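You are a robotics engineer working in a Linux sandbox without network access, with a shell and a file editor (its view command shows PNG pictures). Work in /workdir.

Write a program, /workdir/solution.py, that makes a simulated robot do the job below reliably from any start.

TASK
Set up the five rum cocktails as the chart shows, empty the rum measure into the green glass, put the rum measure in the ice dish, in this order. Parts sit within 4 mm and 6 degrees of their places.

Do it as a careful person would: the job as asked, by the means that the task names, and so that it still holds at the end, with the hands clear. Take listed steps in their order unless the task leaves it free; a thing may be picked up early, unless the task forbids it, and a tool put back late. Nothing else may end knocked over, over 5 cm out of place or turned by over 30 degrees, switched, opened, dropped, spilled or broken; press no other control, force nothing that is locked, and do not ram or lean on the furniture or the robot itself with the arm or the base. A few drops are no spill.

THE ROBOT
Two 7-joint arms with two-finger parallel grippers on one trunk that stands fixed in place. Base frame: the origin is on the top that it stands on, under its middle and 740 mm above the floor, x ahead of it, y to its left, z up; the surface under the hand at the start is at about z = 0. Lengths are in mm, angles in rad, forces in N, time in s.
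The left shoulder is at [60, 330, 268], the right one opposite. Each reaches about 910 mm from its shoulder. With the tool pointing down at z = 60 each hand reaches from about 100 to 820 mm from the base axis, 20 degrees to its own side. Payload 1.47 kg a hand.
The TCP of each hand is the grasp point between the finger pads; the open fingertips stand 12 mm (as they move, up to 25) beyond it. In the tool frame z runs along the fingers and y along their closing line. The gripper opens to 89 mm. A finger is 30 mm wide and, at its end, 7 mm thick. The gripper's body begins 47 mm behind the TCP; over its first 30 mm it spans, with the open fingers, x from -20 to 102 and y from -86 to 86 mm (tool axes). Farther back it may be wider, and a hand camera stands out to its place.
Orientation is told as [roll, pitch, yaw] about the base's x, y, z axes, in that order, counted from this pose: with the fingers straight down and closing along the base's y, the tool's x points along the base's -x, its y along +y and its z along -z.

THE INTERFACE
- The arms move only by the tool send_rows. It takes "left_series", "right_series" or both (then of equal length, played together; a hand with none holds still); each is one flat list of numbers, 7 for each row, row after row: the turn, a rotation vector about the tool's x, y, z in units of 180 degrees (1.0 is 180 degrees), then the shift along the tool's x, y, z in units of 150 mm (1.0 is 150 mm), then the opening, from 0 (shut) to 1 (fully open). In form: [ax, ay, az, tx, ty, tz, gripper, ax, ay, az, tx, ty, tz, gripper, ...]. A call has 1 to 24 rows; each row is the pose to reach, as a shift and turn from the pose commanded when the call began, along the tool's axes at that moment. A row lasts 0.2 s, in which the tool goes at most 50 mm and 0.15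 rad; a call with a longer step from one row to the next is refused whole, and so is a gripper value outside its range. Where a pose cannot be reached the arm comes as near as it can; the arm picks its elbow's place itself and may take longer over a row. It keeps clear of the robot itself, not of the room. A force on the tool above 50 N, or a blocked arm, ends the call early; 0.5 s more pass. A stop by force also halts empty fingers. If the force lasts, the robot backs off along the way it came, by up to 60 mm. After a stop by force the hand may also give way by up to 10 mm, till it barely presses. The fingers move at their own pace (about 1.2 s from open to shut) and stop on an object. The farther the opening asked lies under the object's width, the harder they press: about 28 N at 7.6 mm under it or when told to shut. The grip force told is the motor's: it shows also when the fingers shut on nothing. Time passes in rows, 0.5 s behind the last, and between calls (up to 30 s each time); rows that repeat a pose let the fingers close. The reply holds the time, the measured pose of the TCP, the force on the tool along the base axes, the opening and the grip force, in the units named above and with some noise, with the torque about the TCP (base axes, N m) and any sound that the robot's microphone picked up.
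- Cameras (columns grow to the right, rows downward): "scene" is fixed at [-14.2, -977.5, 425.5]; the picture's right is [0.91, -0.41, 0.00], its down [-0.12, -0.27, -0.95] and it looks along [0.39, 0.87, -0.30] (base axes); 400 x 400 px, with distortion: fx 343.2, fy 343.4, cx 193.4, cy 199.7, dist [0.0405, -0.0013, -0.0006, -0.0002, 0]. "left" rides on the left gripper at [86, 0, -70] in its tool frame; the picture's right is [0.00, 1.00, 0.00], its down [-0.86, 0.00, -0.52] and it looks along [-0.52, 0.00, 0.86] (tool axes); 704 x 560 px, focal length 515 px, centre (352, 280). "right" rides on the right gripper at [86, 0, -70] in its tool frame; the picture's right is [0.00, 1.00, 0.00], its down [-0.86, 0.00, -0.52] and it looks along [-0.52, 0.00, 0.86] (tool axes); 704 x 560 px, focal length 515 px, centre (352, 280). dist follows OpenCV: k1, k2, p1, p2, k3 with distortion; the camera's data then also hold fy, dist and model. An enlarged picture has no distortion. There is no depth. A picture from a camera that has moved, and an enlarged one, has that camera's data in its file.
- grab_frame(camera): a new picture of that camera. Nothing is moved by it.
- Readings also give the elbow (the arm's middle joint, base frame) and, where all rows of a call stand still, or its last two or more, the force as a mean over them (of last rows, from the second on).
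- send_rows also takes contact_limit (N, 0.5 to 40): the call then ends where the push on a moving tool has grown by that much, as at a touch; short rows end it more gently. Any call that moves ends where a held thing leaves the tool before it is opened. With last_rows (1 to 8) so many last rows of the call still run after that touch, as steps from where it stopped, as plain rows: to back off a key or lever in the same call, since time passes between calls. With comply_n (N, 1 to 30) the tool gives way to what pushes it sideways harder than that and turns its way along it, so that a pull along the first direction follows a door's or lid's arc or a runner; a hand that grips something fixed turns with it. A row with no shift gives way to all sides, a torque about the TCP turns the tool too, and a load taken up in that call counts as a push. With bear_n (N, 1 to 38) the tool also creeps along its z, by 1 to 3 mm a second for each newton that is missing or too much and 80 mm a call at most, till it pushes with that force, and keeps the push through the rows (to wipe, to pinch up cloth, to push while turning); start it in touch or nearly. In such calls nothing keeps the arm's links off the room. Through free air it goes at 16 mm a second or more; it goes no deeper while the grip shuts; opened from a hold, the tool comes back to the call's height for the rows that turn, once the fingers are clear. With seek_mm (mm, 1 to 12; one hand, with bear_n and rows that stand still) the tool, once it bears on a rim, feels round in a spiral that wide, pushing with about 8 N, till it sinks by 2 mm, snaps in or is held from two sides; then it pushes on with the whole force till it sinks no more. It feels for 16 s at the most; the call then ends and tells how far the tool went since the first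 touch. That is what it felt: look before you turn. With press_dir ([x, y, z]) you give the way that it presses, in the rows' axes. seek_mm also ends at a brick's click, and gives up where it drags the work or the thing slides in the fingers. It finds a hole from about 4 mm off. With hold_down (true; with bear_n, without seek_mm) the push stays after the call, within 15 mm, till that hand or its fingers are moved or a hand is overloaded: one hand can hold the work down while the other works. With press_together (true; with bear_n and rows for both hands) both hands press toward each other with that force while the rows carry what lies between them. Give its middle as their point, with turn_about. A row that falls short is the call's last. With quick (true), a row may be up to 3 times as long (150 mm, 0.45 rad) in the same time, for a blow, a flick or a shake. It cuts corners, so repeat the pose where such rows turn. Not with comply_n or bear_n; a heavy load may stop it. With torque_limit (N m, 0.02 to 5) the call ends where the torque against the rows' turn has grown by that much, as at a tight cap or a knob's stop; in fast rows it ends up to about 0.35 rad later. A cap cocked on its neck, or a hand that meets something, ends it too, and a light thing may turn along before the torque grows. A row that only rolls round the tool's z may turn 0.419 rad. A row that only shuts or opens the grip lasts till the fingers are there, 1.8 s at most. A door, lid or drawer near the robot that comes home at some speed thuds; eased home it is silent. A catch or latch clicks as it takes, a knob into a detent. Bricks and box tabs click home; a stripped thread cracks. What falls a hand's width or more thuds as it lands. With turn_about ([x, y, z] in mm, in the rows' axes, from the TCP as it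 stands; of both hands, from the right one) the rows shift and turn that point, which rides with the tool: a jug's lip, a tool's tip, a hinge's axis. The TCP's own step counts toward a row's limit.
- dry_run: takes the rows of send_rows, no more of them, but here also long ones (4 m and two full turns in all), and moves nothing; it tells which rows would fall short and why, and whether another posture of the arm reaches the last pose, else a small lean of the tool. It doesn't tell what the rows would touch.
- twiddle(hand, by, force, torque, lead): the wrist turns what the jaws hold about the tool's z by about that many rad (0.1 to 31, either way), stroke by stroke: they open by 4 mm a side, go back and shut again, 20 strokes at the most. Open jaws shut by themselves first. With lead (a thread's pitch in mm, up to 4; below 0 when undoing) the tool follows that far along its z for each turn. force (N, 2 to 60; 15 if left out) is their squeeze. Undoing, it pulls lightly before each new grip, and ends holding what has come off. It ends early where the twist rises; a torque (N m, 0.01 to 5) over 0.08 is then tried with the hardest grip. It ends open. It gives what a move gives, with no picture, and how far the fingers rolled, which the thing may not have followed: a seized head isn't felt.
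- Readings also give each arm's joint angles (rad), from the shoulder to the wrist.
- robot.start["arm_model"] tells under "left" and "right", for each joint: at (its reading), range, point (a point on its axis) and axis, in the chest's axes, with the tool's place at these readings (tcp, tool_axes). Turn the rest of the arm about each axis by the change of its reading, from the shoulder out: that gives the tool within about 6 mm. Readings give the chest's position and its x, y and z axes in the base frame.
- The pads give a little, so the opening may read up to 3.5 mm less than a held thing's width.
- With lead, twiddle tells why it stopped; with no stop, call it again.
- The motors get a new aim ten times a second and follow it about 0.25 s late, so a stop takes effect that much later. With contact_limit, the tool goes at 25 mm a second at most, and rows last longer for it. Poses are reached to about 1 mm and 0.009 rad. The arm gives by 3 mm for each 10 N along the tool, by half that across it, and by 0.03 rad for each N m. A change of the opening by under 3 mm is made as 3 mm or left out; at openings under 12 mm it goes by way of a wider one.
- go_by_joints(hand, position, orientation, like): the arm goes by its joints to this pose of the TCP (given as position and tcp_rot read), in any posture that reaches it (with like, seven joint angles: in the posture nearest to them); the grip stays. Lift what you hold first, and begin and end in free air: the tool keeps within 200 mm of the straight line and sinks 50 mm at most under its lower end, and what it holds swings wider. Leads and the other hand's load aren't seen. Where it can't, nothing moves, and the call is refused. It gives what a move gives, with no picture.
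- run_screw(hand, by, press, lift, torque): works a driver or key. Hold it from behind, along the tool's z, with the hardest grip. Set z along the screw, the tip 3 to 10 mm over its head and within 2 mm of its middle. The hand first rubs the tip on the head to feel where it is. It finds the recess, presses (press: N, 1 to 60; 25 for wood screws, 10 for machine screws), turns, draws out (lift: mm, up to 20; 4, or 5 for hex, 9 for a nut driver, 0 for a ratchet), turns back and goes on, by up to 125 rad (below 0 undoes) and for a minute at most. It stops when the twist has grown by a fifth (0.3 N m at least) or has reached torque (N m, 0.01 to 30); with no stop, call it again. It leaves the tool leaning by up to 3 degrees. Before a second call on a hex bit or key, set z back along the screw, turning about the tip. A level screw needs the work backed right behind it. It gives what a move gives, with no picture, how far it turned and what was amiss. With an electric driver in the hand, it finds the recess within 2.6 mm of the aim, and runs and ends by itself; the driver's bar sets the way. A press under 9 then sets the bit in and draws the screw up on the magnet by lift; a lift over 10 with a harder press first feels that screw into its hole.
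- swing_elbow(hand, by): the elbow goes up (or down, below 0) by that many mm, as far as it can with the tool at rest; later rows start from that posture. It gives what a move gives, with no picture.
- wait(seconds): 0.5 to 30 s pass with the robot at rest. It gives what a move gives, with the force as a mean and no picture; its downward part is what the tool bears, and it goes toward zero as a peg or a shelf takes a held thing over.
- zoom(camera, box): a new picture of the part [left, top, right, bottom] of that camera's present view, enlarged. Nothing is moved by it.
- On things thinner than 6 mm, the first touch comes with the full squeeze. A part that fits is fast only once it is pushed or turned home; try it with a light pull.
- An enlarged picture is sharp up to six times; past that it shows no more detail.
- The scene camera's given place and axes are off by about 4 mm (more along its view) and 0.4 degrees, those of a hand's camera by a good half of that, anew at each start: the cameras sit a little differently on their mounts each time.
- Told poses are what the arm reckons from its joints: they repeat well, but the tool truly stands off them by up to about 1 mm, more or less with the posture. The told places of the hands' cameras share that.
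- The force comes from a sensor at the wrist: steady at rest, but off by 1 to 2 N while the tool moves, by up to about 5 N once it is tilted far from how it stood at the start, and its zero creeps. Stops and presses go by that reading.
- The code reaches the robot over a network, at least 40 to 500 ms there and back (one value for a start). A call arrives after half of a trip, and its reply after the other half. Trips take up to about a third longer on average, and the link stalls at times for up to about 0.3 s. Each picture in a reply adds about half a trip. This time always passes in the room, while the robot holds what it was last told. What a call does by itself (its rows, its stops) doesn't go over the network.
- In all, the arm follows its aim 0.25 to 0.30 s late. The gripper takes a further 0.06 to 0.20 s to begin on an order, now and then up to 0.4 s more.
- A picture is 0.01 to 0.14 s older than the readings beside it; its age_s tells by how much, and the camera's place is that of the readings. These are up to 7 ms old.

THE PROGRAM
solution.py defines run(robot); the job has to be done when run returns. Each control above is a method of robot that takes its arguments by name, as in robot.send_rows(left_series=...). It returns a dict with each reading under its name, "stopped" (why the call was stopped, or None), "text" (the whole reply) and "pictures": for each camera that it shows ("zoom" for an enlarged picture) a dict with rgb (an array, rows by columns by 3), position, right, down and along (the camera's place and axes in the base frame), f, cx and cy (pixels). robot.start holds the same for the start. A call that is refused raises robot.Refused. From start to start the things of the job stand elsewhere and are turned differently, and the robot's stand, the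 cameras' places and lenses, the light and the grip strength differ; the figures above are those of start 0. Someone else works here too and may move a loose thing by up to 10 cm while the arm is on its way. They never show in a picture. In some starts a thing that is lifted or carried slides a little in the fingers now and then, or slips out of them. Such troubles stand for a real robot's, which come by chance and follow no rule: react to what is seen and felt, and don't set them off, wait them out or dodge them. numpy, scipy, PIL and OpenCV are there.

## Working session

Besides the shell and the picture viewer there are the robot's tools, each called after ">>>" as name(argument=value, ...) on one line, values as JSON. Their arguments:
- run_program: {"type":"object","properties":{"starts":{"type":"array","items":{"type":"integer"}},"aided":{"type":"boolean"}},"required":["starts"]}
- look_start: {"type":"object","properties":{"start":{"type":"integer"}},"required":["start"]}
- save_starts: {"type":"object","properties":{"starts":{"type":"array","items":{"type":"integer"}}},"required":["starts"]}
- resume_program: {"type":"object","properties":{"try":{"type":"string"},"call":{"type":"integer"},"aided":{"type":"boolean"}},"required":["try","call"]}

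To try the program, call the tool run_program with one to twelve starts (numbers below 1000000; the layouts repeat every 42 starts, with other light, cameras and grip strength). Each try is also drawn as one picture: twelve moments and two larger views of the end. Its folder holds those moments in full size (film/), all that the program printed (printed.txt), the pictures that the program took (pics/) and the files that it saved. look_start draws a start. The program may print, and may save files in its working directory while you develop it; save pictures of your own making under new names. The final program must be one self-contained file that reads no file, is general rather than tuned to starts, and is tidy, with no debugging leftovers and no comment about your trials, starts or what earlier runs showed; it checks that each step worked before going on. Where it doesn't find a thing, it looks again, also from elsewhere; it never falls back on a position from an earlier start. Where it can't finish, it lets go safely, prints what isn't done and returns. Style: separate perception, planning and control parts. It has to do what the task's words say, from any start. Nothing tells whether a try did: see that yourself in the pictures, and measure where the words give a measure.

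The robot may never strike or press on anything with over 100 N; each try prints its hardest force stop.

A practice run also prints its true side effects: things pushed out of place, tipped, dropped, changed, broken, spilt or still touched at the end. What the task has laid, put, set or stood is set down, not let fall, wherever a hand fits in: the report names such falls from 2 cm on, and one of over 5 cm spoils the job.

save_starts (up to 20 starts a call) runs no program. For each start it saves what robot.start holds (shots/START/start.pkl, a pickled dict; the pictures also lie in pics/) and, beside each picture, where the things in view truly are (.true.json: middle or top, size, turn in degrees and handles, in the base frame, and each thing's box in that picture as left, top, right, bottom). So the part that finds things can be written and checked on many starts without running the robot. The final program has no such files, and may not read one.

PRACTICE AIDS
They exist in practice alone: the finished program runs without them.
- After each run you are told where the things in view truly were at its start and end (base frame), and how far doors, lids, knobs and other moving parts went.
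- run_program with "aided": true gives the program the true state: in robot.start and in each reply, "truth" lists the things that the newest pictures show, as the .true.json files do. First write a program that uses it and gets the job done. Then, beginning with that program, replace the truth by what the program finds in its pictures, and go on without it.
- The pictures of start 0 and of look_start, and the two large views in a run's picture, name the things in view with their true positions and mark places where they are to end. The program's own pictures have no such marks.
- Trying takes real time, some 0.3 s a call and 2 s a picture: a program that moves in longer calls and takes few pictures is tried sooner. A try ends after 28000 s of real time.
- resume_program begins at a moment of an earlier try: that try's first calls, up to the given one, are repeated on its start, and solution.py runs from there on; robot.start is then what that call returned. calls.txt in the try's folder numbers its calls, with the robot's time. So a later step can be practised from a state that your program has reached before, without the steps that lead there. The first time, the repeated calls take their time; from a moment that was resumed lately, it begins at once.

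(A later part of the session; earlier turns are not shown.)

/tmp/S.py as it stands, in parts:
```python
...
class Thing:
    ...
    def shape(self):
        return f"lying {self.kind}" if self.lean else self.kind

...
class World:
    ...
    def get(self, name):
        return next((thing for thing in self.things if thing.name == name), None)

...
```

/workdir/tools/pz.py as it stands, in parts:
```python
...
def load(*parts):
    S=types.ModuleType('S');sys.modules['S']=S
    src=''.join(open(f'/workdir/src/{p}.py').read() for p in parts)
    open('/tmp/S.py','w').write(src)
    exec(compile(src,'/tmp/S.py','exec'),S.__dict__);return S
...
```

>>> run_program(starts=[58,59,60,61,62,63], aided=true)

```text
start 58: the program ran to its end; ended at 460 s after 280 calls; force stops 0; side effects: none; picture: runs/044_start58/film.png
truly, at the start (base frame, mm): tasting board middle [226.0, -50.0, 11.0], turned -76.0 degrees; green glass middle [410.0, -158.0, 41.0], turned 85.0 degrees; ice block middle [271.0, 310.0, 20.0], turned 75.0 degrees; lime wheel middle [209.0, -468.0, 27.0], turned -67.0 degrees; blue glass middle [426.0, 117.0, 41.0], turned -34.0 degrees; ice block middle [277.0, 370.0, 20.0], turned 82.0 degrees; orange glass middle [411.0, -68.0, 41.0], turned -2.0 degrees; ice block middle [211.0, 317.0, 20.0], turned 89.0 degrees; orange wheel middle [272.0, -442.0, 33.0], turned -67.0 degrees; yellow glass middle [417.0, -359.0, 41.0], turned -141.0 degrees; red glass middle [413.0, 23.0, 41.0], turned -164.0 degrees; lemon wheel middle [240.0, -455.0, 30.0], turned -67.0 degrees; rum measure middle [367.0, 363.0, 28.0], turned 38.0 degrees; dish top [244.0, 343.0, 4.0], turned 84.0 degrees; leaflet middle [604.0, -304.0, 133.0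], turned -92.0 degrees; recipe chart middle [601.0, 222.0, 133.0], turned -94.0 degrees
truly, at the end (base frame, mm): tasting board middle [226.0, -50.0, 11.0], turned -76.0 degrees; green glass middle [192.0, 132.0, 54.0], turned 131.0 degrees; lime wheel middle [209.0, -468.0, 27.0], turned -67.0 degrees; blue glass middle [215.0, 41.0, 54.0], turned -4.0 degrees; ice block middle [215.0, 42.0, 43.0], turned -51.0 degrees; lime wheel middle [146.0, -494.0, 27.0], turned -67.0 degrees; orange glass middle [236.0, -47.0, 54.0], turned 28.0 degrees; ice block middle [237.0, -46.0, 43.0], turned 154.0 degrees; orange wheel middle [272.0, -442.0, 33.0], turned -67.0 degrees; yellow glass middle [417.0, -359.0, 41.0], turned -141.0 degrees; pineapple wedge middle [177.0, -481.0, 27.0], turned -67.0 degrees; red glass middle [413.0, 23.0, 41.0], turned -164.0 degrees; lemon wheel middle [240.0, -455.0, 30.0], turned -67.0 degrees; rum measure middle [244.0, 344.0, 32.0], turned 26.0 degrees; dish top [244.0, 343.0, 4.0], turned 84.0 degrees; garnish rack middle [209.0, -468.0, 9.0], turned -67.0 degrees
[236] Trouble: practice drop.
[280] All done.

start 59: the program ran to its end; ended at 617 s after 412 calls; force stops 0; side effects: none; picture: runs/044_start59/film.png
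truly, at the start (base frame, mm): tasting board middle [256.0, 111.0, 11.0], turned -91.0 degrees; green glass middle [441.0, 166.0, 41.0], turned 4.0 degrees; ice block middle [241.0, 539.0, 20.0], turned 40.0 degrees; lime wheel middle [202.0, -202.0, 27.0], turned -79.0 degrees; blue glass middle [386.0, 72.0, 41.0], turned 119.0 degrees; ice block middle [280.0, 585.0, 20.0], turned 47.0 degrees; lime wheel middle [135.0, -215.0, 27.0], turned -79.0 degrees; orange glass middle [388.0, -133.0, 41.0], turned -73.0 degrees; ice block middle [195.0, 579.0, 20.0], turned 54.0 degrees; orange wheel middle [269.0, -189.0, 33.0], turned -79.0 degrees; yellow glass middle [376.0, -322.0, 41.0], turned -176.0 degrees; pineapple wedge middle [168.0, -209.0, 27.0], turned -79.0 degrees; red glass middle [81.0, 197.0, 41.0], turned 115.0 degrees; lemon wheel middle [235.0, -196.0, 30.0], turned -79.0 degrees; rum measure middle [368.0, 315.0, 28.0], turned -123.0 degrees; dish top [237.0, 582.0, 4.0], turned 49.0 degrees
truly, at the end (base frame, mm): tasting board middle [256.0, 111.0, 11.0], turned -91.0 degrees; green glass middle [270.0, 296.0, 54.0], turned 19.0 degrees; ice block middle [269.0, 205.0, 43.0], turned -66.0 degrees; lime wheel middle [202.0, -202.0, 27.0], turned -79.0 degrees; blue glass middle [269.0, 204.0, 54.0], turned 143.0 degrees; ice block middle [267.0, 110.0, 43.0], turned -38.0 degrees; lime wheel middle [135.0, -215.0, 27.0], turned -79.0 degrees; orange glass middle [268.0, 111.0, 54.0], turned -43.0 degrees; orange wheel middle [269.0, -189.0, 33.0], turned -79.0 degrees; yellow glass middle [376.0, -322.0, 41.0], turned -176.0 degrees; pineapple wedge middle [168.0, -209.0, 27.0], turned -79.0 degrees; red glass middle [81.0, 197.0, 41.0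], turned 115.0 degrees; lemon wheel middle [235.0, -196.0, 30.0], turned -79.0 degrees; rum measure middle [239.0, 583.0, 32.0], turned -148.0 degrees; dish top [237.0, 582.0, 4.0], turned 49.0 degrees; ice dish middle [237.0, 582.0, 7.0], turned 49.0 degrees
[285] Trouble: practice drop.
[301] Trouble: the fingers do not get hold of the measure.
[316] Trouble: the fingers do not get hold of the measure.
[412] All done.

start 60: the program ran to its end; ended at 633 s after 390 calls; force stops 0; side effects: none; picture: runs/044_start60/film.png
truly, at the start (base frame, mm): tasting board middle [224.0, 116.0, 11.0], turned 82.0 degrees; green glass middle [391.0, -12.0, 41.0], turned -29.0 degrees; ice block middle [191.0, 472.0, 20.0], turned 106.0 degrees; lime wheel middle [433.0, -247.0, 27.0], turned -99.0 degrees; blue glass middle [445.0, 404.0, 41.0], turned -154.0 degrees; ice block middle [166.0, 527.0, 20.0], turned 113.0 degrees; lime wheel middle [366.0, -236.0, 27.0], turned -99.0 degrees; orange glass middle [371.0, 241.0, 41.0], turned 0.0 degrees; ice block middle [137.0, 447.0, 20.0], turned 120.0 degrees; orange wheel middle [500.0, -258.0, 33.0], turned -99.0 degrees; yellow glass middle [491.0, -58.0, 41.0], turned 91.0 degrees; pineapple wedge middle [399.0, -241.0, 27.0], turned -99.0 degrees; red glass middle [468.0, 217.0, 41.0], turned 163.0 degrees; lemon wheel middle [467.0, -252.0, 30.0], turned -99.0 degrees; rum measure middle [483.0, 301.0, 28.0], turned 43.0 degrees; dish top [151.0, 487.0, 4.0], turned 115.0 degrees
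truly, at the end (base frame, mm): tasting board middle [224.0, 116.0, 11.0], turned 82.0 degrees; green glass middle [187.0, -65.0, 54.0], turned -14.0 degrees; lime wheel middle [433.0, -247.0, 27.0], turned -99.0 degrees; blue glass middle [200.0, 28.0, 54.0], turned 131.0 degrees; lime wheel middle [366.0, -236.0, 27.0], turned -99.0 degrees; orange glass middle [213.0, 117.0, 54.0], turned 18.0 degrees; orange wheel middle [500.0, -258.0, 33.0], turned -99.0 degrees; yellow glass middle [491.0, -58.0, 41.0], turned 91.0 degrees; pineapple wedge middle [399.0, -241.0, 27.0], turned -99.0 degrees; red glass middle [468.0, 217.0, 41.0], turned 163.0 degrees; lemon wheel middle [467.0, -252.0, 30.0], turned -99.0 degrees; rum measure middle [150.0, 488.0, 32.0], turned 49.0 degrees; dish top [151.0, 487.0, 4.0], turned 115.0 degrees; ice dish middle [151.0, 487.0, 7.0], turned 115.0 degrees
[283] Trouble: practice drop.
[390] All done.

start 61: the program ran to its end; ended at 463 s after 286 calls; force stops 0; side effects: none; picture: runs/044_start61/film.png
truly, at the start (base frame, mm): tasting board middle [327.0, -89.0, 11.0], turned -91.0 degrees; green glass middle [503.0, -419.0, 41.0], turned 90.0 degrees; ice block middle [394.0, 399.0, 20.0], turned 104.0 degrees; lime wheel middle [363.0, -419.0, 27.0], turned -75.0 degrees; blue glass middle [398.0, 209.0, 41.0], turned 68.0 degrees; ice block middle [370.0, 454.0, 20.0], turned 111.0 degrees; lime wheel middle [297.0, -436.0, 27.0], turned -75.0 degrees; orange glass middle [212.0, -47.0, 41.0], turned 73.0 degrees; ice block middle [339.0, 375.0, 20.0], turned 118.0 degrees; orange wheel middle [429.0, -402.0, 33.0], turned -75.0 degrees; yellow glass middle [457.0, -160.0, 41.0], turned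 -140.0 degrees; pineapple wedge middle [330.0, -428.0, 27.0], turned -75.0 degrees; red glass middle [282.0, 241.0, 41.0], turned 3.0 degrees; lemon wheel middle [396.0, -411.0, 30.0], turned -75.0 degrees; rum measure middle [493.0, 169.0, 28.0], turned -4.0 degrees; dish top [355.0, 414.0, 4.0], turned 113.0 degrees
truly, at the end (base frame, mm): tasting board middle [327.0, -89.0, 11.0], turned -91.0 degrees; green glass middle [341.0, 95.0, 54.0], turned -75.0 degrees; lime wheel middle [363.0, -419.0, 27.0], turned -75.0 degrees; blue glass middle [340.0, 3.0, 54.0], turned 38.0 degrees; lime wheel middle [297.0, -436.0, 27.0], turned -75.0 degrees; orange glass middle [339.0, -90.0, 54.0], turned 88.0 degrees; orange wheel middle [429.0, -402.0, 33.0], turned -75.0 degrees; yellow glass middle [457.0, -160.0, 41.0], turned -140.0 degrees; pineapple wedge middle [330.0, -428.0, 27.0], turned -75.0 degrees; red glass middle [282.0, 241.0, 41.0], turned 3.0 degrees; lemon wheel middle [396.0, -411.0, 30.0], turned -75.0 degrees; rum measure middle [354.0, 414.0, 32.0], turned -32.0 degrees; dish top [355.0, 414.0, 4.0], turned 113.0 degrees
[245] Trouble: practice drop.
[286] All done.

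start 62: the program ran to its end; ended at 572 s after 302 calls; force stops 0; side effects: none; picture: runs/044_start62/film.png
truly, at the start (base frame, mm): tasting board middle [273.0, -101.0, 11.0], turned -101.0 degrees; green glass middle [476.0, -210.0, 41.0], turned -52.0 degrees; ice block middle [215.0, 429.0, 20.0], turned -131.0 degrees; lime wheel middle [447.0, -406.0, 27.0], turned -90.0 degrees; blue glass middle [472.0, 137.0, 41.0], turned 74.0 degrees; ice block middle [184.0, 378.0, 20.0], turned -124.0 degrees; lime wheel middle [379.0, -406.0, 27.0], turned -90.0 degrees; orange glass middle [456.0, -80.0, 41.0], turned 105.0 degrees; ice block middle [266.0, 397.0, 20.0], turned -117.0 degrees; orange wheel middle [515.0, -407.0, 33.0], turned -90.0 degrees; yellow glass middle [471.0, -308.0, 41.0], turned -52.0 degrees; pineapple wedge middle [413.0, -406.0, 27.0], turned -90.0 degrees; red glass middle [472.0, 17.0, 41.0], turned 57.0 degrees; lemon wheel middle [481.0, -406.0, 30.0], turned -90.0 degrees; rum measure middle [202.0, 236.0, 28.0], turned 95.0 degrees; dish top [225.0, 388.0, 4.0], turned -122.0 degrees
truly, at the end (base frame, mm): tasting board middle [273.0, -101.0, 11.0], turned -101.0 degrees; green glass middle [321.0, 78.0, 54.0], turned -7.0 degrees; ice block middle [303.0, -14.0, 43.0], turned 104.0 degrees; lime wheel middle [447.0, -406.0, 27.0], turned -90.0 degrees; blue glass middle [302.0, -12.0, 54.0], turned 44.0 degrees; ice block middle [286.0, -104.0, 43.0], turned 129.0 degrees; lime wheel middle [379.0, -406.0, 27.0], turned -90.0 degrees; orange glass middle [285.0, -103.0, 54.0], turned 90.0 degrees; orange wheel middle [515.0, -407.0, 33.0], turned -90.0 degrees; yellow glass middle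 [471.0, -308.0, 41.0], turned -52.0 degrees; pineapple wedge middle [413.0, -406.0, 27.0], turned -90.0 degrees; red glass middle [472.0, 17.0, 41.0], turned 57.0 degrees; lemon wheel middle [481.0, -406.0, 30.0], turned -90.0 degrees; rum measure middle [224.0, 387.0, 32.0], turned 67.0 degrees; dish top [225.0, 388.0, 4.0], turned -122.0 degrees
[258] Trouble: practice drop.
[302] All done.

start 63: the program ran to its end; ended at 562 s after 312 calls; force stops 0; side effects: none; picture: runs/044_start63/film.png
truly, at the start (base frame, mm): tasting board middle [220.0, 72.0, 11.0], turned -91.0 degrees; green glass middle [419.0, -49.0, 41.0], turned 148.0 degrees; ice block middle [163.0, 480.0, 20.0], turned -101.0 degrees; lime wheel middle [375.0, -284.0, 27.0], turned -78.0 degrees; blue glass middle [416.0, 295.0, 41.0], turned 135.0 degrees; ice block middle [161.0, 420.0, 20.0], turned -94.0 degrees; lime wheel middle [309.0, -299.0, 27.0], turned -78.0 degrees; orange glass middle [403.0, 47.0, 41.0], turned -15.0 degrees; ice block middle [223.0, 477.0, 20.0], turned -87.0 degrees; orange wheel middle [442.0, -270.0, 33.0], turned -78.0 degrees; yellow glass middle [332.0, -158.0, 41.0], turned -168.0 degrees; pineapple wedge middle [342.0, -292.0, 27.0], turned -78.0 degrees; red glass middle [394.0, 173.0, 41.0], turned -61.0 degrees; lemon wheel middle [408.0, -277.0, 30.0], turned -78.0 degrees; rum measure middle [441.0, 394.0, 28.0], turned 140.0 degrees; dish top [192.0, 449.0, 4.0], turned -92.0 degrees
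truly, at the end (base frame, mm): tasting board middle [220.0, 72.0, 11.0], turned -91.0 degrees; green glass middle [234.0, 255.0, 54.0], turned -156.0 degrees; lime wheel middle [375.0, -284.0, 27.0], turned -78.0 degrees; orange wheel middle [442.0, -270.0, 33.0], turned -78.0 degrees; pineapple wedge middle [342.0, -292.0, 27.0], turned -78.0 degrees; lemon wheel middle [408.0, -277.0, 30.0], turned -78.0 degrees; rum measure middle [192.0, 449.0, 32.0], turned -89.0 degrees; dish top [192.0, 449.0, 4.0], turned -92.0 degrees; ice dish middle [192.0, 449.0, 7.0], turned -92.0 degrees
[246] Trouble: practice drop.
[312] All done.
```

```bash
cd /workdir && for s in 58 59 60 61 62 63; do echo "--- $s"; sed -n '/DROP/,$p' runs/044_start$s/log.txt | grep -v "cand\|ice peaks\|unmoved\|found\|on top\|real" | cut -c1-170; done
```

```text
--- 58
[236] DROP measure [340.69 136.89 179.95]
[236] Trouble: practice drop.
[247] plan left -0.8 2.02
[251]   out of sight measure
[253]   loc measure [-0.62  1.22  0.22] 0.0 s0.59 m0.04 v1.00
[261]   held [-1.03  0.   -0.97] 2.8 s0.22
[262]   out of sight dish
[264]   loc dish [0.25 0.05 0.04] -0.1 s0.72 m0.01 v0.40
[265]   held [-1.56  0.   -0.2 ] 0.2 s0.15
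[269]   insert [0. 0. 0.] [ 0.6  -0.22 -0.2 ] [ 1.2 -0.4  0.1]
[272]   loc measure [-0.29  0.66 -0.04] 0.0 s0.61 m0.06 v1.00
[276]   ELBOW 392 148 536
[277]   loc measure [ 0.04 -0.62  0.51] 0.0 s0.56 m0.26 v1.00
[277]   loc dish [-0.67 -0.3  -1.64] 0.4 s0.89 m0.25 v1.00
[277]   off middle [-0.41 -0.33 -0.  ]
[277] == stand_clear
[280] All done.
--- 59
[285] DROP measure [324.98 472.94 172.66]
[285] Trouble: practice drop.
[290]   ELBOW 408 68 471
[293] plan left -0.8 2.02
[297]   out of sight measure
[299]   loc measure [-1.76 -0.98 -0.61] 0.0 s0.62 m0.03 v1.00
[301] Trouble: the fingers do not get hold of the measure.
[305]   ELBOW 426 44 465
[308] plan left -0.8 2.02
[312]   out of sight measure
[314]   loc measure [-0.08  0.05 -0.03] 0.0 s0.67 m0.03 v1.00
[316] Trouble: the fingers do not get hold of the measure.
[322] plan left -0.8 2.02
[326]   out of sight measure
[328]   loc measure [0.01 0.36 0.01] 0.0 s0.68 m0.03 v1.00
[330] Trouble: the fingers do not get hold of the measure.
[336] plan left -0.8 2.02
[340]   out of sight measure
[342]   loc measure [-2.07 -0.89 -0.65] 0.0 s0.62 m0.03 v1.00
[344] Trouble: the fingers do not get hold of the measure.
[350] plan left -0.8 2.02
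[354]   out of sight measure
[356]   loc measure [-0.13  0.74  0.15] 0.0 s0.69 m0.03 v1.00
[358] Trouble: the fingers do not get hold of the measure.
[358] == add_rum
[364] plan left -0.8 2.02
[368]   out of sight measure
[370]   loc measure [-1.   -0.33 -0.29] 0.0 s0.62 m0.03 v1.00
[372] Trouble: the fingers do not get hold of the measure.
[378] plan left -0.8 2.02
[382]   out of sight measure
[384]   loc measure [-1.74 -1.39 -0.6 ] 0.0 s0.63 m0.03 v1.00
[393]   held [-3.44  0.   -0.79] -0.8 s0.14
[394]   out of sight dish
[396]   loc dish [-0.57 -1.92  0.01] 0.1 s0.91 m0.02 v0.36
[397]   held [-2.89  0.   -0.88] -0.7 s0.12
[402]   insert [0. 0. 0.] [-0.32  0.07 -0.2 ] [ 0.1 -0.5 -1.1]
[405]   loc measure [1.08 2.82 0.32] 0.0 s0.66 m0.08 v1.00
[409]   loc measure [-0.11 -0.21  0.53] 0.0 s0.87 m0.33 v1.00
[409]   loc dish [-0.26  1.28  0.62] -0.2 s0.93 m0.33 v1.00
[409]   off middle [-1.23 -1.33  0.  ]
[409] == stand_clear
[412] All done.
--- 60
[283] DROP measure [324.9  174.09 167.82]
[283] Trouble: practice drop.
[294]   lying [([443.0, 108.0, 19.0], np.float64(0.39)), ([444.0, 111.0, 19.0], np.float64(0.27)), ([558.0, 173.0, 19.0], np.float64(0.27)), ([428.0, 112.0, 19.0], np.flo
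[297]   stands out 1.0
[297]   loc measure [-2.67 -0.88  0.13] 3.9 s0.41 m0.40 v1.00
[298] plan left 1.1 2.4
[302]   stands out 1.0
[302]   loc measure [ 0.11 -0.11  0.18] 1.2 s0.50 m0.29 v0.66
[304]   stands out 0.89
[304]   loc measure [ 0.37  4.12 -2.21] 0.1 s0.59 m0.12 v1.00
[311]   held [1.06 0.   3.16] 1.4 s0.57
[311]   SLID
[321]   loc measure [0.27 1.19 0.72] 0.0 s0.74 m0.37 v1.00
[324] plan left -0.8 2.03
[329]   out of sight measure
[331]   loc measure [ 0.2   0.2  -0.18] 0.0 s0.62 m0.05 v1.00
[340]   held [-0.26  0.   -0.84] 4.3 s0.43
[340]   SLID
[341]   out of sight dish
[343]   out of sight dish
[344]   held [-6.57  0.    3.26] -2.5 s0.32
[351]   insert [0. 0. 0.] [ 0.4  -0.07 -0.01] [-0.7 -0.1 -0.3]
[354]   loc measure [-0.64 -1.7   0.  ] 0.0 s0.66 m0.16 v1.00
[358]   ELBOW 260 275 531
[359]   loc measure [-1.14 -0.41  0.37] 0.0 s0.54 m0.37 v1.00
[359]   loc dish [-1.1   0.67 -2.42] -0.4 s0.90 m0.37 v1.00
[359]   off middle [0.67 2.78 0.  ]
[360] plan left -0.8 2.02
[364]   out of sight measure
[366]   loc measure [0.69 0.19 0.12] 0.0 s0.63 m0.15 v1.00
[371]   held [-1.91  0.   -1.02] -1.6 s0.17
[375]   insert [0. 0. 0.] [-0.26 -0.16 -0.3 ] [-0.9 -0.1 -0.4]
[378]   loc measure [-0.14  0.44  0.07] 0.0 s0.58 m0.10 v1.00
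[382]   ELBOW 477 67 540
[386]   ELBOW 261 274 531
[387]   loc measure [-0.74 -0.64  0.19] 0.0 s0.58 m0.35 v1.00
[387]   loc dish [-0.31 -0.23 -2.46] -0.1 s0.90 m0.34 v1.00
[387]   off middle [-0.12 -0.21  0.  ]
[387] == stand_clear
[390] All done.
--- 61
[245] DROP measure [338.67 234.55 171.39]
[245] Trouble: practice drop.
[250]   ELBOW 392 73 461
[253] plan left -0.8 2.02
[257]   out of sight measure
[259]   loc measure [ 0.07 -0.21  0.17] 0.0 s0.59 m0.03 v1.00
[268]   held [-1.64  0.   -0.33] 3.3 s0.21
[269]   out of sight dish
[271]   out of sight dish
[272]   held [-1.87  0.   -0.07] -1.2 s0.16
[276]   insert [0. 0. 0.] [-0.55 -0.47 -0.71] [-0.2 -0.6 -0.5]
[279]   loc measure [-1.29 -0.51  0.22] 0.0 s0.60 m0.08 v1.00
[283]   loc measure [0.11 0.06 0.28] 0.0 s0.56 m0.25 v1.00
[283]   loc dish [ 0.47  0.47 -1.71] -0.1 s0.86 m0.25 v1.00
[283]   off middle [1.66 0.93 0.  ]
[283] == stand_clear
[286] All done.
--- 62
[258] DROP measure [358.99 162.8  173.17]
[258] Trouble: practice drop.
[269] plan left -0.8 2.02
[273]   out of sight measure
[275]   loc measure [0.   0.57 0.2 ] 0.0 s0.64 m0.03 v1.00
[283]   held [-0.38  0.   -0.52] 4.0 s0.42
[283]   SLID
[284]   out of sight dish
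[286]   out of sight dish
[287]   held [-8.86  0.    3.18] -5.2 s0.33
[291]   insert [0. 0. 0.] [ 0.22  0.3  -0.12] [ 0.3  0.4 -1.7]
[294]   loc measure [-2.57 -0.15  0.06] 0.0 s0.61 m0.13 v1.00
[298]   ELBOW 338 198 531
[299]   loc measure [ 0.28 -0.02  0.66] 0.0 s0.73 m0.35 v1.00
[299]   loc dish [-0.52  0.62 -1.88] -0.2 s0.94 m0.35 v1.00
[299]   off middle [1.78 0.79 0.  ]
[299] == stand_clear
[302] All done.
--- 63
[246] DROP measure [316.53 340.05 171.57]
[246] Trouble: practice drop.
[251]   ELBOW 408 44 450
[254] plan left -0.8 2.02
[258]   out of sight measure
[260]   loc measure [ 0.99 -1.6   0.12] 0.0 s0.67 m0.04 v1.00
[268]   held [-2.05  0.   -0.38] 3.3 s0.22
[269]   out of sight dish
[271]   out of sight dish
[272]   held [-5.45  0.   -0.27] -5.5 s0.18
[275]   insert [0. 0. 0.] [ 0.6   0.64 -0.5 ] [-0.1 -0.5  0.3]
[278]   loc measure [0.57 0.59 0.18] 0.0 s0.72 m0.12 v1.00
[282]   ELBOW 334 202 528
[283]   loc measure [-0.65 -0.03  0.47] 0.0 s0.68 m0.32 v1.00
[283]   loc dish [ 0.31 -1.4   0.48] 0.1 s0.93 m0.32 v1.00
[283]   off middle [ 0.4  -1.96 -0.  ]
[284] plan left -0.8 2.02
[288]   out of sight measure
[290]   loc measure [0.83 0.57 0.17] 0.0 s0.71 m0.15 v1.00
[294]   held [-1.7   0.   -0.76] 2.8 s0.20
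[298]   insert [0. 0. 0.] [-0.56  0.02 -0.4 ] [0.  0.1 0.4]
[301]   loc measure [-0.5  -0.31  0.07] 0.0 s0.68 m0.10 v1.00
[309]   loc measure [-0.4  -0.79  0.75] 0.0 s0.67 m0.35 v1.00
[309]   loc dish [ 0.43 -0.25  0.18] -0.0 s0.71 m0.34 v1.00
[309]   off middle [0.5  0.27 0.  ]
[309] == stand_clear
[312] All done.
```

```bash
cd /workdir && python3 - <<'E'
import pickle,numpy as np
np.set_printoptions(precision=1,suppress=True)
d=pickle.load(open('runs/044_start59/log.pkl','rb'))
for e in d['log']:
    if 296<=e['n']<=302 or 314<=e['n']<=316 or 384<=e['n']<=389:
        t=[x for x in e.get('truth') or [] if x['name']=='rum measure']
        print(e['n'],e['call'],[s[0] for s in e['stack']][-3:],np.array(e.get('left_position',0)),np.round(e.get('left_tcp_rot',0),2),np.array(e.get('left_contact_force',0)),e.get('left_width'),np.round(e.get('left_joint angles',0),2),(e.get('stopped') or '')[:110],t and t[0].get('centre'))
E
```

```text
296 send_rows ['travel', 'follow', 'send'] [350.3 483.1 188.9] [-0.  -0.8 -2.6] [-0.1  0.1 -0.6] 66.4 [-0.9  0.3  0.4  1.9 -0.   1.8  0.1]  [349.0, 485.0, 28.0]
297 grab_frame ['take', 'grip', 'look'] 0 0 0 None 0  [349.0, 485.0, 28.0]
298 send_rows ['grip', 'follow', 'send'] [349.7 482.6  94.4] [-0.  -0.8 -2.6] [ 0.5 -0.3 -0.9] 66.4 [-0.9  0.4  0.4  2.  -0.1  1.6  0.1]  [349.0, 485.0, 28.0]
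299 grab_frame ['take', 'grip', 'look'] 0 0 0 None 0  [349.0, 485.0, 28.0]
300 send_rows ['grip', 'follow', 'send'] [348.6 482.1  94.4] [-0.  -0.8 -2.6] [ 0.5 -0.1 -0.8] 66.4 [-0.9  0.4  0.4  2.  -0.1  1.6  0.1]  [349.0, 485.0, 28.0]
301 send_rows ['shift', 'follow', 'send'] [348.  482.   51.4] [-0.  -0.8 -2.6] [ 0.4 -0.4 -0.6] 66.4 [-0.9  0.5  0.4  2.  -0.1  1.5  0.1] stopped in row 13 (left hand): the force on the tool changed by as much as was asked; the commanded pose now l [349.0, 485.0, 28.0]
302 send_rows ['rise', 'follow', 'send'] [348.3 481.7 190.5] [-0.  -0.8 -2.6] [ 0.3 -0.3 -0.6] 66.4 [-0.9  0.3  0.4  1.9 -0.   1.8  0.1]  [349.0, 485.0, 28.0]
314 grab_frame ['take', 'grip', 'look'] 0 0 0 None 0  [349.0, 485.0, 28.0]
315 send_rows ['grip', 'follow', 'send'] [350.2 483.1  95.3] [ 0.  -0.8 -2.6] [ 0.3  0.  -0.5] 66.0 [-0.3  0.4 -0.2  2.   0.1  1.6 -0. ]  [349.0, 485.0, 28.0]
316 send_rows ['shift', 'follow', 'send'] [350.4 483.1  53.8] [ 0.  -0.8 -2.6] [ 0.1 -0.5 -0.5] 66.0 [-0.3  0.5 -0.2  2.   0.1  1.5 -0.1] stopped in row 14 (left hand): the force on the tool changed by as much as was asked; the commanded pose now l [349.0, 485.0, 28.0]
384 grab_frame ['take', 'grip', 'look'] 0 0 0 None 0  [349.0, 485.0, 28.0]
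385 send_rows ['grip', 'follow', 'send'] [349.2 481.9  94.7] [ 0.  -0.8 -2.6] [ 0.2 -0.2 -0.4] 66.0 [-0.2  0.4 -0.3  2.   0.1  1.6 -0.1]  [349.0, 485.0, 28.0]
386 send_rows ['shift', 'follow', 'send'] [348.5 482.1  41. ] [ 0.  -0.8 -2.6] [-0.3 -0.7  0.1] 66.0 [-0.2  0.5 -0.3  2.   0.1  1.4 -0.1]  [349.0, 485.0, 28.0]
387 send_rows ['close', 'settle', 'send'] [347.5 483.2  39.4] [ 0.  -0.8 -2.6] [ 0.1 -0.2  0. ] 66.0 [-0.3  0.5 -0.3  2.   0.1  1.4 -0.1]  [349.0, 485.0, 28.0]
388 send_rows ['close', 'set_opening', 'send'] [347.5 483.2  39.2] [ 0.  -0.8 -2.6] [ 0.  -0.3 -0.5] 41.6 [-0.3  0.5 -0.3  2.   0.1  1.4 -0.1]  [350.0, 484.0, 28.0]
389 send_rows ['shift', 'follow', 'send'] [347.4 483.2  57.7] [ 0.  -0.8 -2.6] [ 0.4 -0.5 -1. ] 41.6 [-0.2  0.5 -0.3  2.   0.1  1.5 -0.1]  [350.0, 484.0, 46.0]
```

```bash
cd /workdir && python3 - <<'E'
import pickle,numpy as np
np.set_printoptions(precision=1,suppress=True)
d=pickle.load(open('runs/044_start59/log.pkl','rb'))
last={}
for e in d['log']:
    for x in e.get('truth') or []:
        if 'ice block' in x['name'] or 'lime' in x['name']: continue
        k=(tuple(x.get('centre',())),x.get('yaw'))
        if last.get(x['name'])!=k and (e['n']>280 or x['name'] not in last): print(e['n'],x['name'],k,x.get('size'))
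        last[x['name']]=k
for e in d['log']:
    if e['n']>295 and e.get('stopped'): print(e['n'],np.array(e['left_position']),np.round(e['left_tcp_rot'],2),e['left_contact_force'],e['left_moment'],len(e['kw']['left_series'])//7,e['text'][:420] if e['n']<320 else e['stopped'][:20])
E
python3 /tmp/v.py runs/044_start59 0.7 2 297 299 2>&1 | tail -2; cat /tmp/v.py
```

```text
1 tasting board ((256.0, 111.0, 11.0), -91.0) [480.0, 112.0, 22.0]
1 green glass ((441.0, 166.0, 41.0), 4.0) [58.0, 58.0, 82.0]
1 blue glass ((386.0, 72.0, 41.0), 119.0) [58.0, 58.0, 82.0]
1 orange glass ((388.0, -133.0, 41.0), -73.0) [58.0, 58.0, 82.0]
1 orange wheel ((269.0, -189.0, 33.0), -79.0) [56.0, 7.0, 55.0]
1 yellow glass ((376.0, -322.0, 41.0), -176.0) [58.0, 58.0, 82.0]
1 pineapple wedge ((168.0, -209.0, 27.0), -79.0) [50.0, 7.0, 44.0]
1 red glass ((81.0, 197.0, 41.0), 115.0) [58.0, 58.0, 82.0]
1 lemon wheel ((235.0, -196.0, 30.0), -79.0) [50.0, 7.0, 49.0]
1 rum measure ((368.0, 315.0, 28.0), -123.0) [43.0, 42.0, 56.0]
1 dish ((), 49.0) [129.0, 129.0]
281 rum measure ((349.0, 485.0, 28.0), -179.0) [43.0, 42.0, 56.0]
388 rum measure ((350.0, 484.0, 28.0), -178.0) [43.0, 42.0, 56.0]
389 rum measure ((350.0, 484.0, 46.0), -178.0) [43.0, 42.0, 56.0]
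390 rum measure ((350.0, 485.0, 179.0), -178.0) [43.0, 42.0, 56.0]
392 rum measure ((241.0, 584.0, 178.0), -149.0) [43.0, 42.0, 56.0]
394 rum measure ((241.0, 584.0, 179.0), -149.0) [43.0, 42.0, 56.0]
395 rum measure ((241.0, 583.0, 58.0), -148.0) [43.0, 42.0, 56.0]
398 rum measure ((240.0, 582.0, 51.0), -148.0) [43.0, 42.0, 56.0]
399 rum measure ((240.0, 583.0, 52.0), -148.0) [43.0, 42.0, 56.0]
400 rum measure ((239.0, 583.0, 52.0), -148.0) [43.0, 42.0, 56.0]
401 rum measure ((239.0, 583.0, 45.0), -148.0) [43.0, 42.0, 56.0]
402 rum measure ((239.0, 583.0, 32.0), -148.0) [43.0, 42.0, 56.0]
301 [348.  482.   51.4] [-0.  -0.8 -2.6] [0.4, -0.4, -0.6] [-0.02, 0.1, -0.06] 16 time: 457.6
left_position: [348.0, 482.0, 51.4]
left_tcp_rot: [-0.002, -0.799, -2.62]
left_contact_force: [0.4, -0.4, -0.6]
left_moment: [-0.02, 0.1, -0.06]
left_width: 66.4
left_finger_force: 0.1
left_joint angles: [-0.855, 0.511, 0.386, 2.014, -0.127, 1.457, 0.152]
left_elbow: [196.8, 457.0, 500.0]
right_position: [159.7, -699.7, 339.9]
right_tcp_rot: [-0.003, 0.0, 1.804]
right_contact_force: [0.2, 0.2, 0.1]
right_
316 [350.4 483.1  53.8] [ 0.  -0.8 -2.6] [0.1, -0.5, -0.5] [0.0, 0.07, -0.05] 17 time: 478.3
left_position: [350.4, 483.1, 53.8]
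left_tcp_rot: [0.007, -0.798, -2.627]
left_contact_force: [0.1, -0.5, -0.5]
left_moment: [0.0, 0.07, -0.05]
left_width: 66.0
left_finger_force: 0.1
left_joint angles: [-0.328, 0.485, -0.183, 2.005, 0.084, 1.459, -0.052]
left_elbow: [229.1, 398.1, 502.9]
right_position: [159.7, -699.7, 339.9]
right_tcp_rot: [-0.003, 0.0, 1.804]
right_contact_force: [0.0, -0.1, 0.3]
right
330 [349.8 483.1  53.2] [-0.  -0.8 -2.6] [0.7, -0.3, -0.6] [-0.03, 0.14, -0.07] 16 stopped in row 13 (l
344 [348.6 481.8  46.4] [ 0.  -0.8 -2.6] [0.6, -0.6, -0.4] [0.02, 0.11, -0.08] 17 stopped in row 16 (l
358 [349.7 483.7  47.7] [ 0.  -0.8 -2.6] [0.3, -0.2, -0.4] [-0.03, 0.08, -0.03] 17 stopped in row 15 (l
372 [349.5 483.   45.2] [ 0.  -0.8 -2.6] [0.6, -0.1, -0.3] [-0.02, 0.1, -0.06] 17 stopped in row 16 (l
402 [237.5 580.7  43. ] [ 0.  -0.8 -2.1] [0.1, -0.5, -1.1] [-0.02, 0.05, -0.05] 10 stopped in row 8 (le
import sys;sys.path.insert(0,'/workdir/tools')
from pz import *
S=load('1_facts','2a_core','2b_find');S.print=lambda *a:0
F=open_run(S,sys.argv[1]);k=float(sys.argv[2])
grid([cv2.putText(draw(F[int(n)]['view']()),n,(10,30),0,1,(0,0,255),2) for n in sys.argv[4:]],int(sys.argv[3]),k=k)
```

```bash
cd /workdir && python3 /tmp/v.py runs/044_start59 0.7 2 297 299 2>&1 | tail -2; ls runs/044_start59/film; python3 - <<'E'
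import pickle,json,glob
for f in glob.glob('/workdir/shots/17/pics/*.true.json'):
    for x in json.load(open(f)) if isinstance(json.load(open(f)),list) else json.load(open(f)).get('things',[]):
        if 'chart' in x['name'] or 'leaflet' in x['name']: print(f[-20:],x)
E
```

```text
00_0s.png
01_29s.png
02_70s.png
03_93s.png
04_122s.png
05_156s.png
06_209s.png
07_260s.png
08_328s.png
09_409s.png
10_511s.png
11_617s.png
```

View /tmp/o.png

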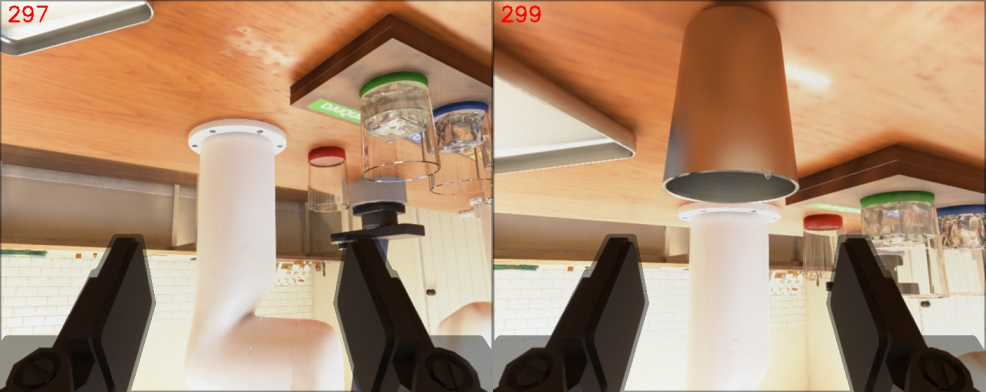

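View /workdir/runs/044_start59/film.png

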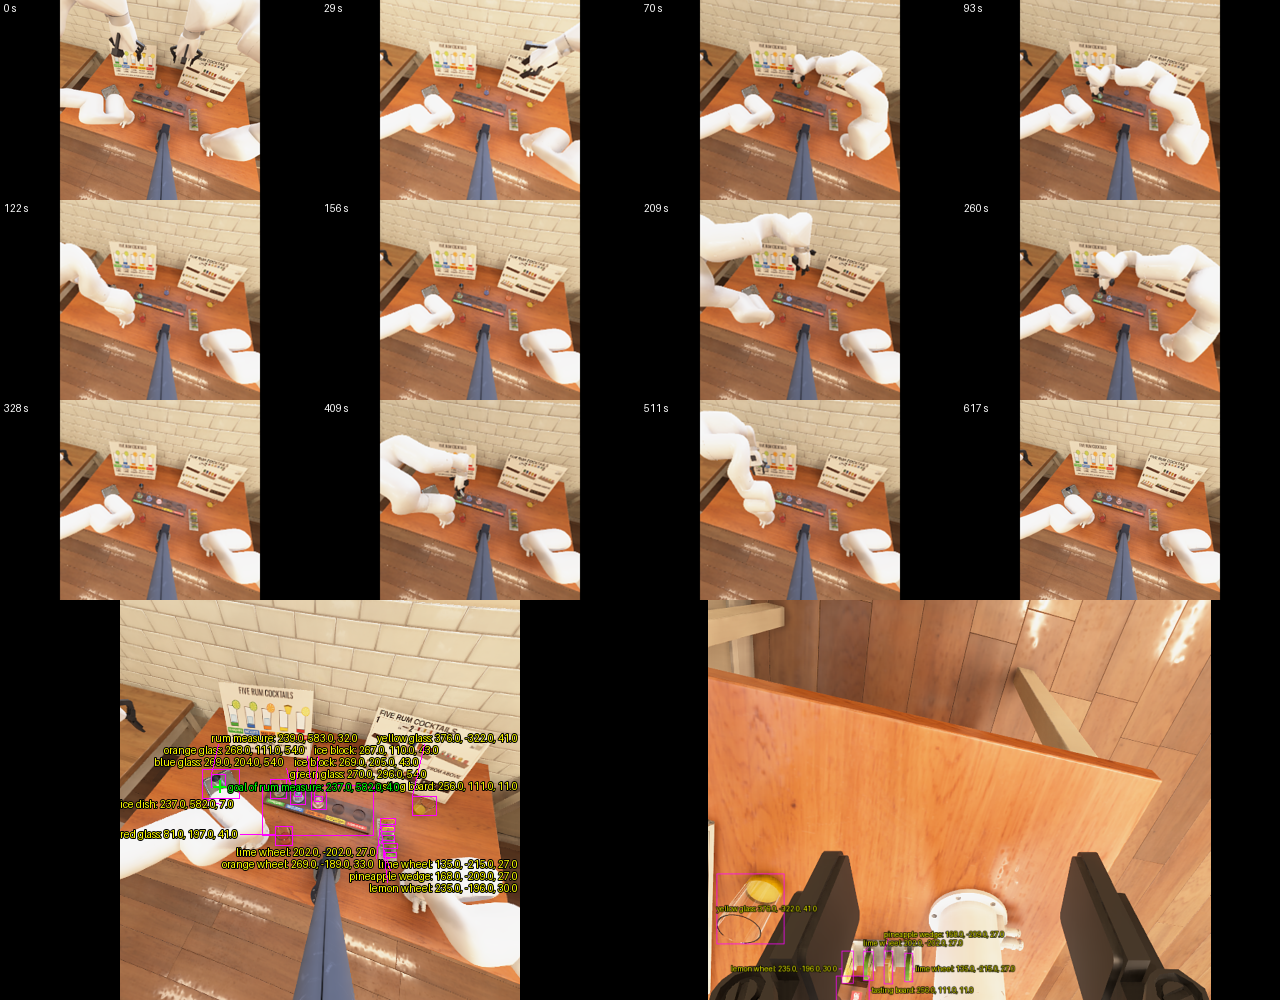

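```bash
cd /workdir && python3 - <<'E'
import cv2,numpy as np
F=[cv2.imread('runs/044_start59/film/'+f) for f in('01_29s.png','08_328s.png','10_511s.png','11_617s.png')]
print(F[0].shape)
h,w=F[0].shape[:2]
C=[cv2.resize(f[int(h*.1):int(h*.6),int(w*.1):int(w*.6)],(600,600),interpolation=cv2.INTER_CUBIC) for f in F]
cv2.imwrite('/tmp/o.png',np.vstack([np.hstack(C[:2]),np.hstack(C[2:])]))
E
python3 - <<'E'
import pickle,glob,json
for s in (17,59):
  for f in glob.glob(f'/workdir/shots/{s}/pics/*.true.json'):
    d=json.load(open(f)); 
    print(f, [x['name'] for x in (d if isinstance(d,list) else d.get('things',d))][:30] if not isinstance(d,dict) else list(d)[:30])
E
```

```text
(400, 640, 3)
/workdir/shots/17/pics/000_scene.true.json ['time_s', 'things']
/workdir/shots/17/pics/000_right.true.json ['time_s', 'things']
/workdir/shots/17/pics/000_left.true.json ['time_s', 'things']
```

View /tmp/o.png

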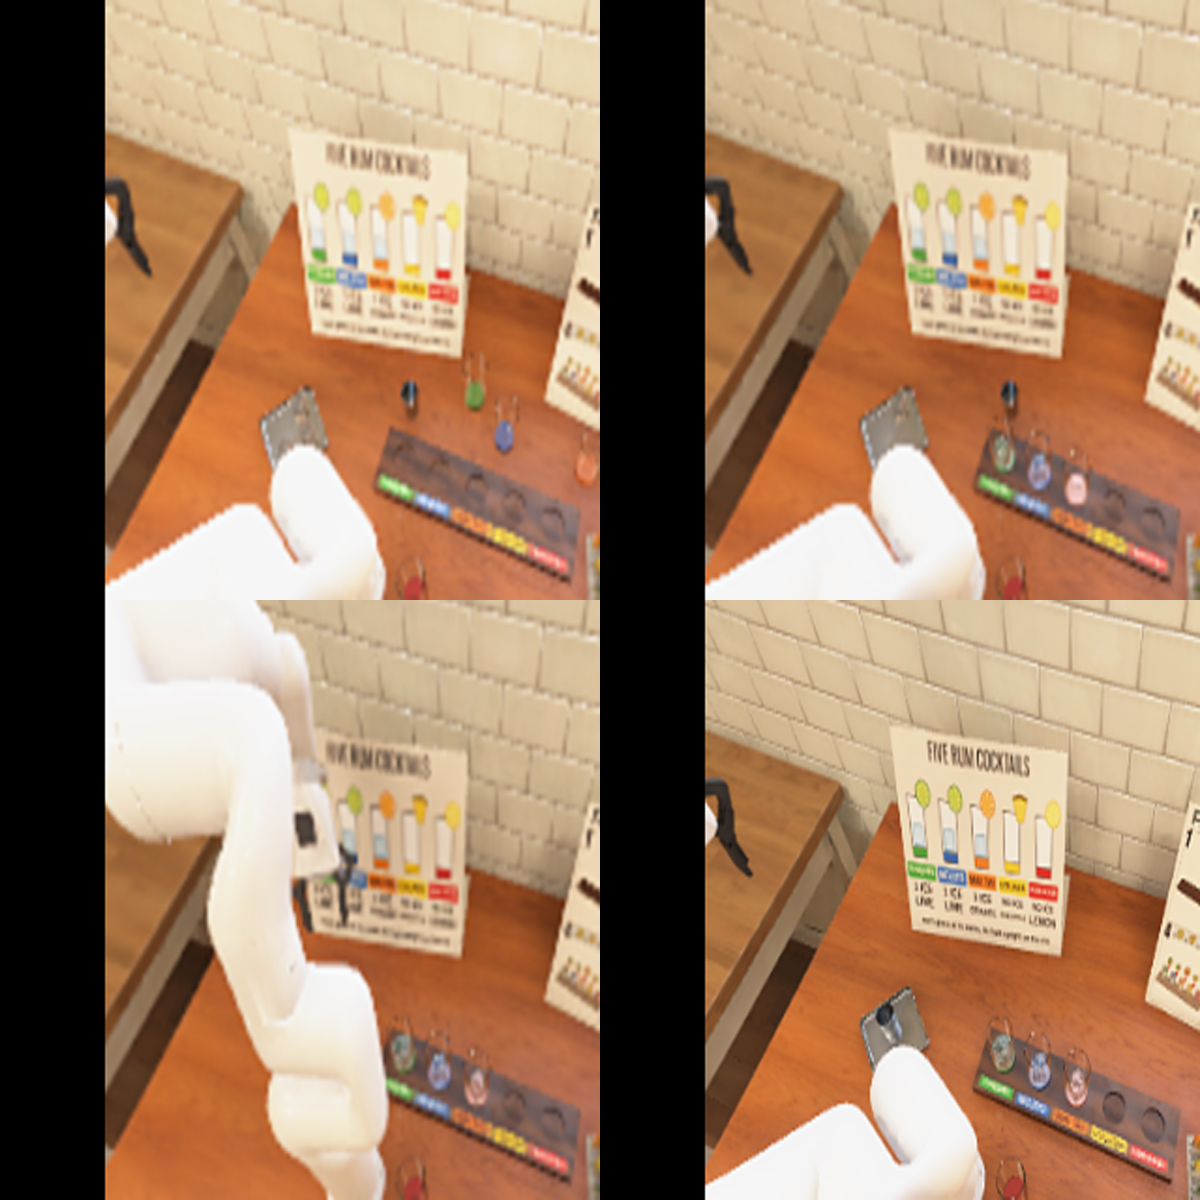

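```bash
cd /workdir && ls runs/044_start59/pics | head -5; cat runs/044_start59/pics/000_scene.json; python3 - <<'E'
import cv2
f=cv2.imread('/workdir/runs/044_start59/pics/000_scene.png');print(f.shape)
cv2.imwrite('/tmp/o.png',cv2.resize(f[60:220,40:200],None,fx=6,fy=6,interpolation=cv2.INTER_CUBIC))
E
python3 - <<'E'
import json,glob
r=[]
for f in sorted(glob.glob('/workdir/shots/*/pics/*.true.json')):
    for x in json.load(open(f))['things']:
        if x['name'] in('recipe chart','leaflet'): r.append((f.split('/')[3],x['name'],tuple(x['centre']),x['yaw'],tuple(x['size'])))
for x in sorted(set(r),key=lambda x:x[2][0]): print(x)
E
```

```text
000_left.json
000_left.png
000_right.json
000_right.png
000_scene.json
{"position": [-98.2, 18.6, 787.8], "right": [0.2887, -0.9574, 0.0], "down": [-0.8476, -0.2556, -0.4651], "along": [0.4453, 0.1343, -0.8853], "f": 192.7, "cx": 193.4, "cy": 199.7, "fy": 192.8, "dist": [0.0405, -0.0013, -0.0006, -0.0002, 0], "model": "radial", "age_s": 0.11}(400, 400, 3)
('27', 'leaflet', (599.0, -452.0, 133.0), -86.0, (420.0, 193.0, 265.0))
('14', 'leaflet', (608.0, -261.0, 133.0), -89.0, (420.0, 193.0, 265.0))
('30', 'leaflet', (637.0, -39.0, 133.0), -87.0, (420.0, 193.0, 265.0))
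('37', 'leaflet', (639.0, -288.0, 133.0), -97.0, (420.0, 193.0, 265.0))
('37', 'recipe chart', (641.0, 298.0, 133.0), -91.0, (420.0, 193.0, 265.0))
('19', 'recipe chart', (643.0, 127.0, 133.0), -91.0, (420.0, 193.0, 265.0))
('12', 'leaflet', (643.0, -291.0, 133.0), -84.0, (420.0, 193.0, 265.0))
('34', 'recipe chart', (644.0, 122.0, 133.0), -92.0, (420.0, 193.0, 265.0))
('25', 'recipe chart', (652.0, 253.0, 133.0), -91.0, (420.0, 193.0, 265.0))
('35', 'recipe chart', (654.0, 189.0, 133.0), -93.0, (420.0, 193.0, 265.0))
('22', 'leaflet', (657.0, -192.0, 133.0), -90.0, (420.0, 193.0, 265.0))
('12', 'recipe chart', (659.0, 216.0, 133.0), -89.0, (420.0, 193.0, 265.0))
('20', 'recipe chart', (661.0, 171.0, 133.0), -91.0, (420.0, 193.0, 265.0))
('7', 'recipe chart', (662.0, 134.0, 133.0), -90.0, (420.0, 193.0, 265.0))
```

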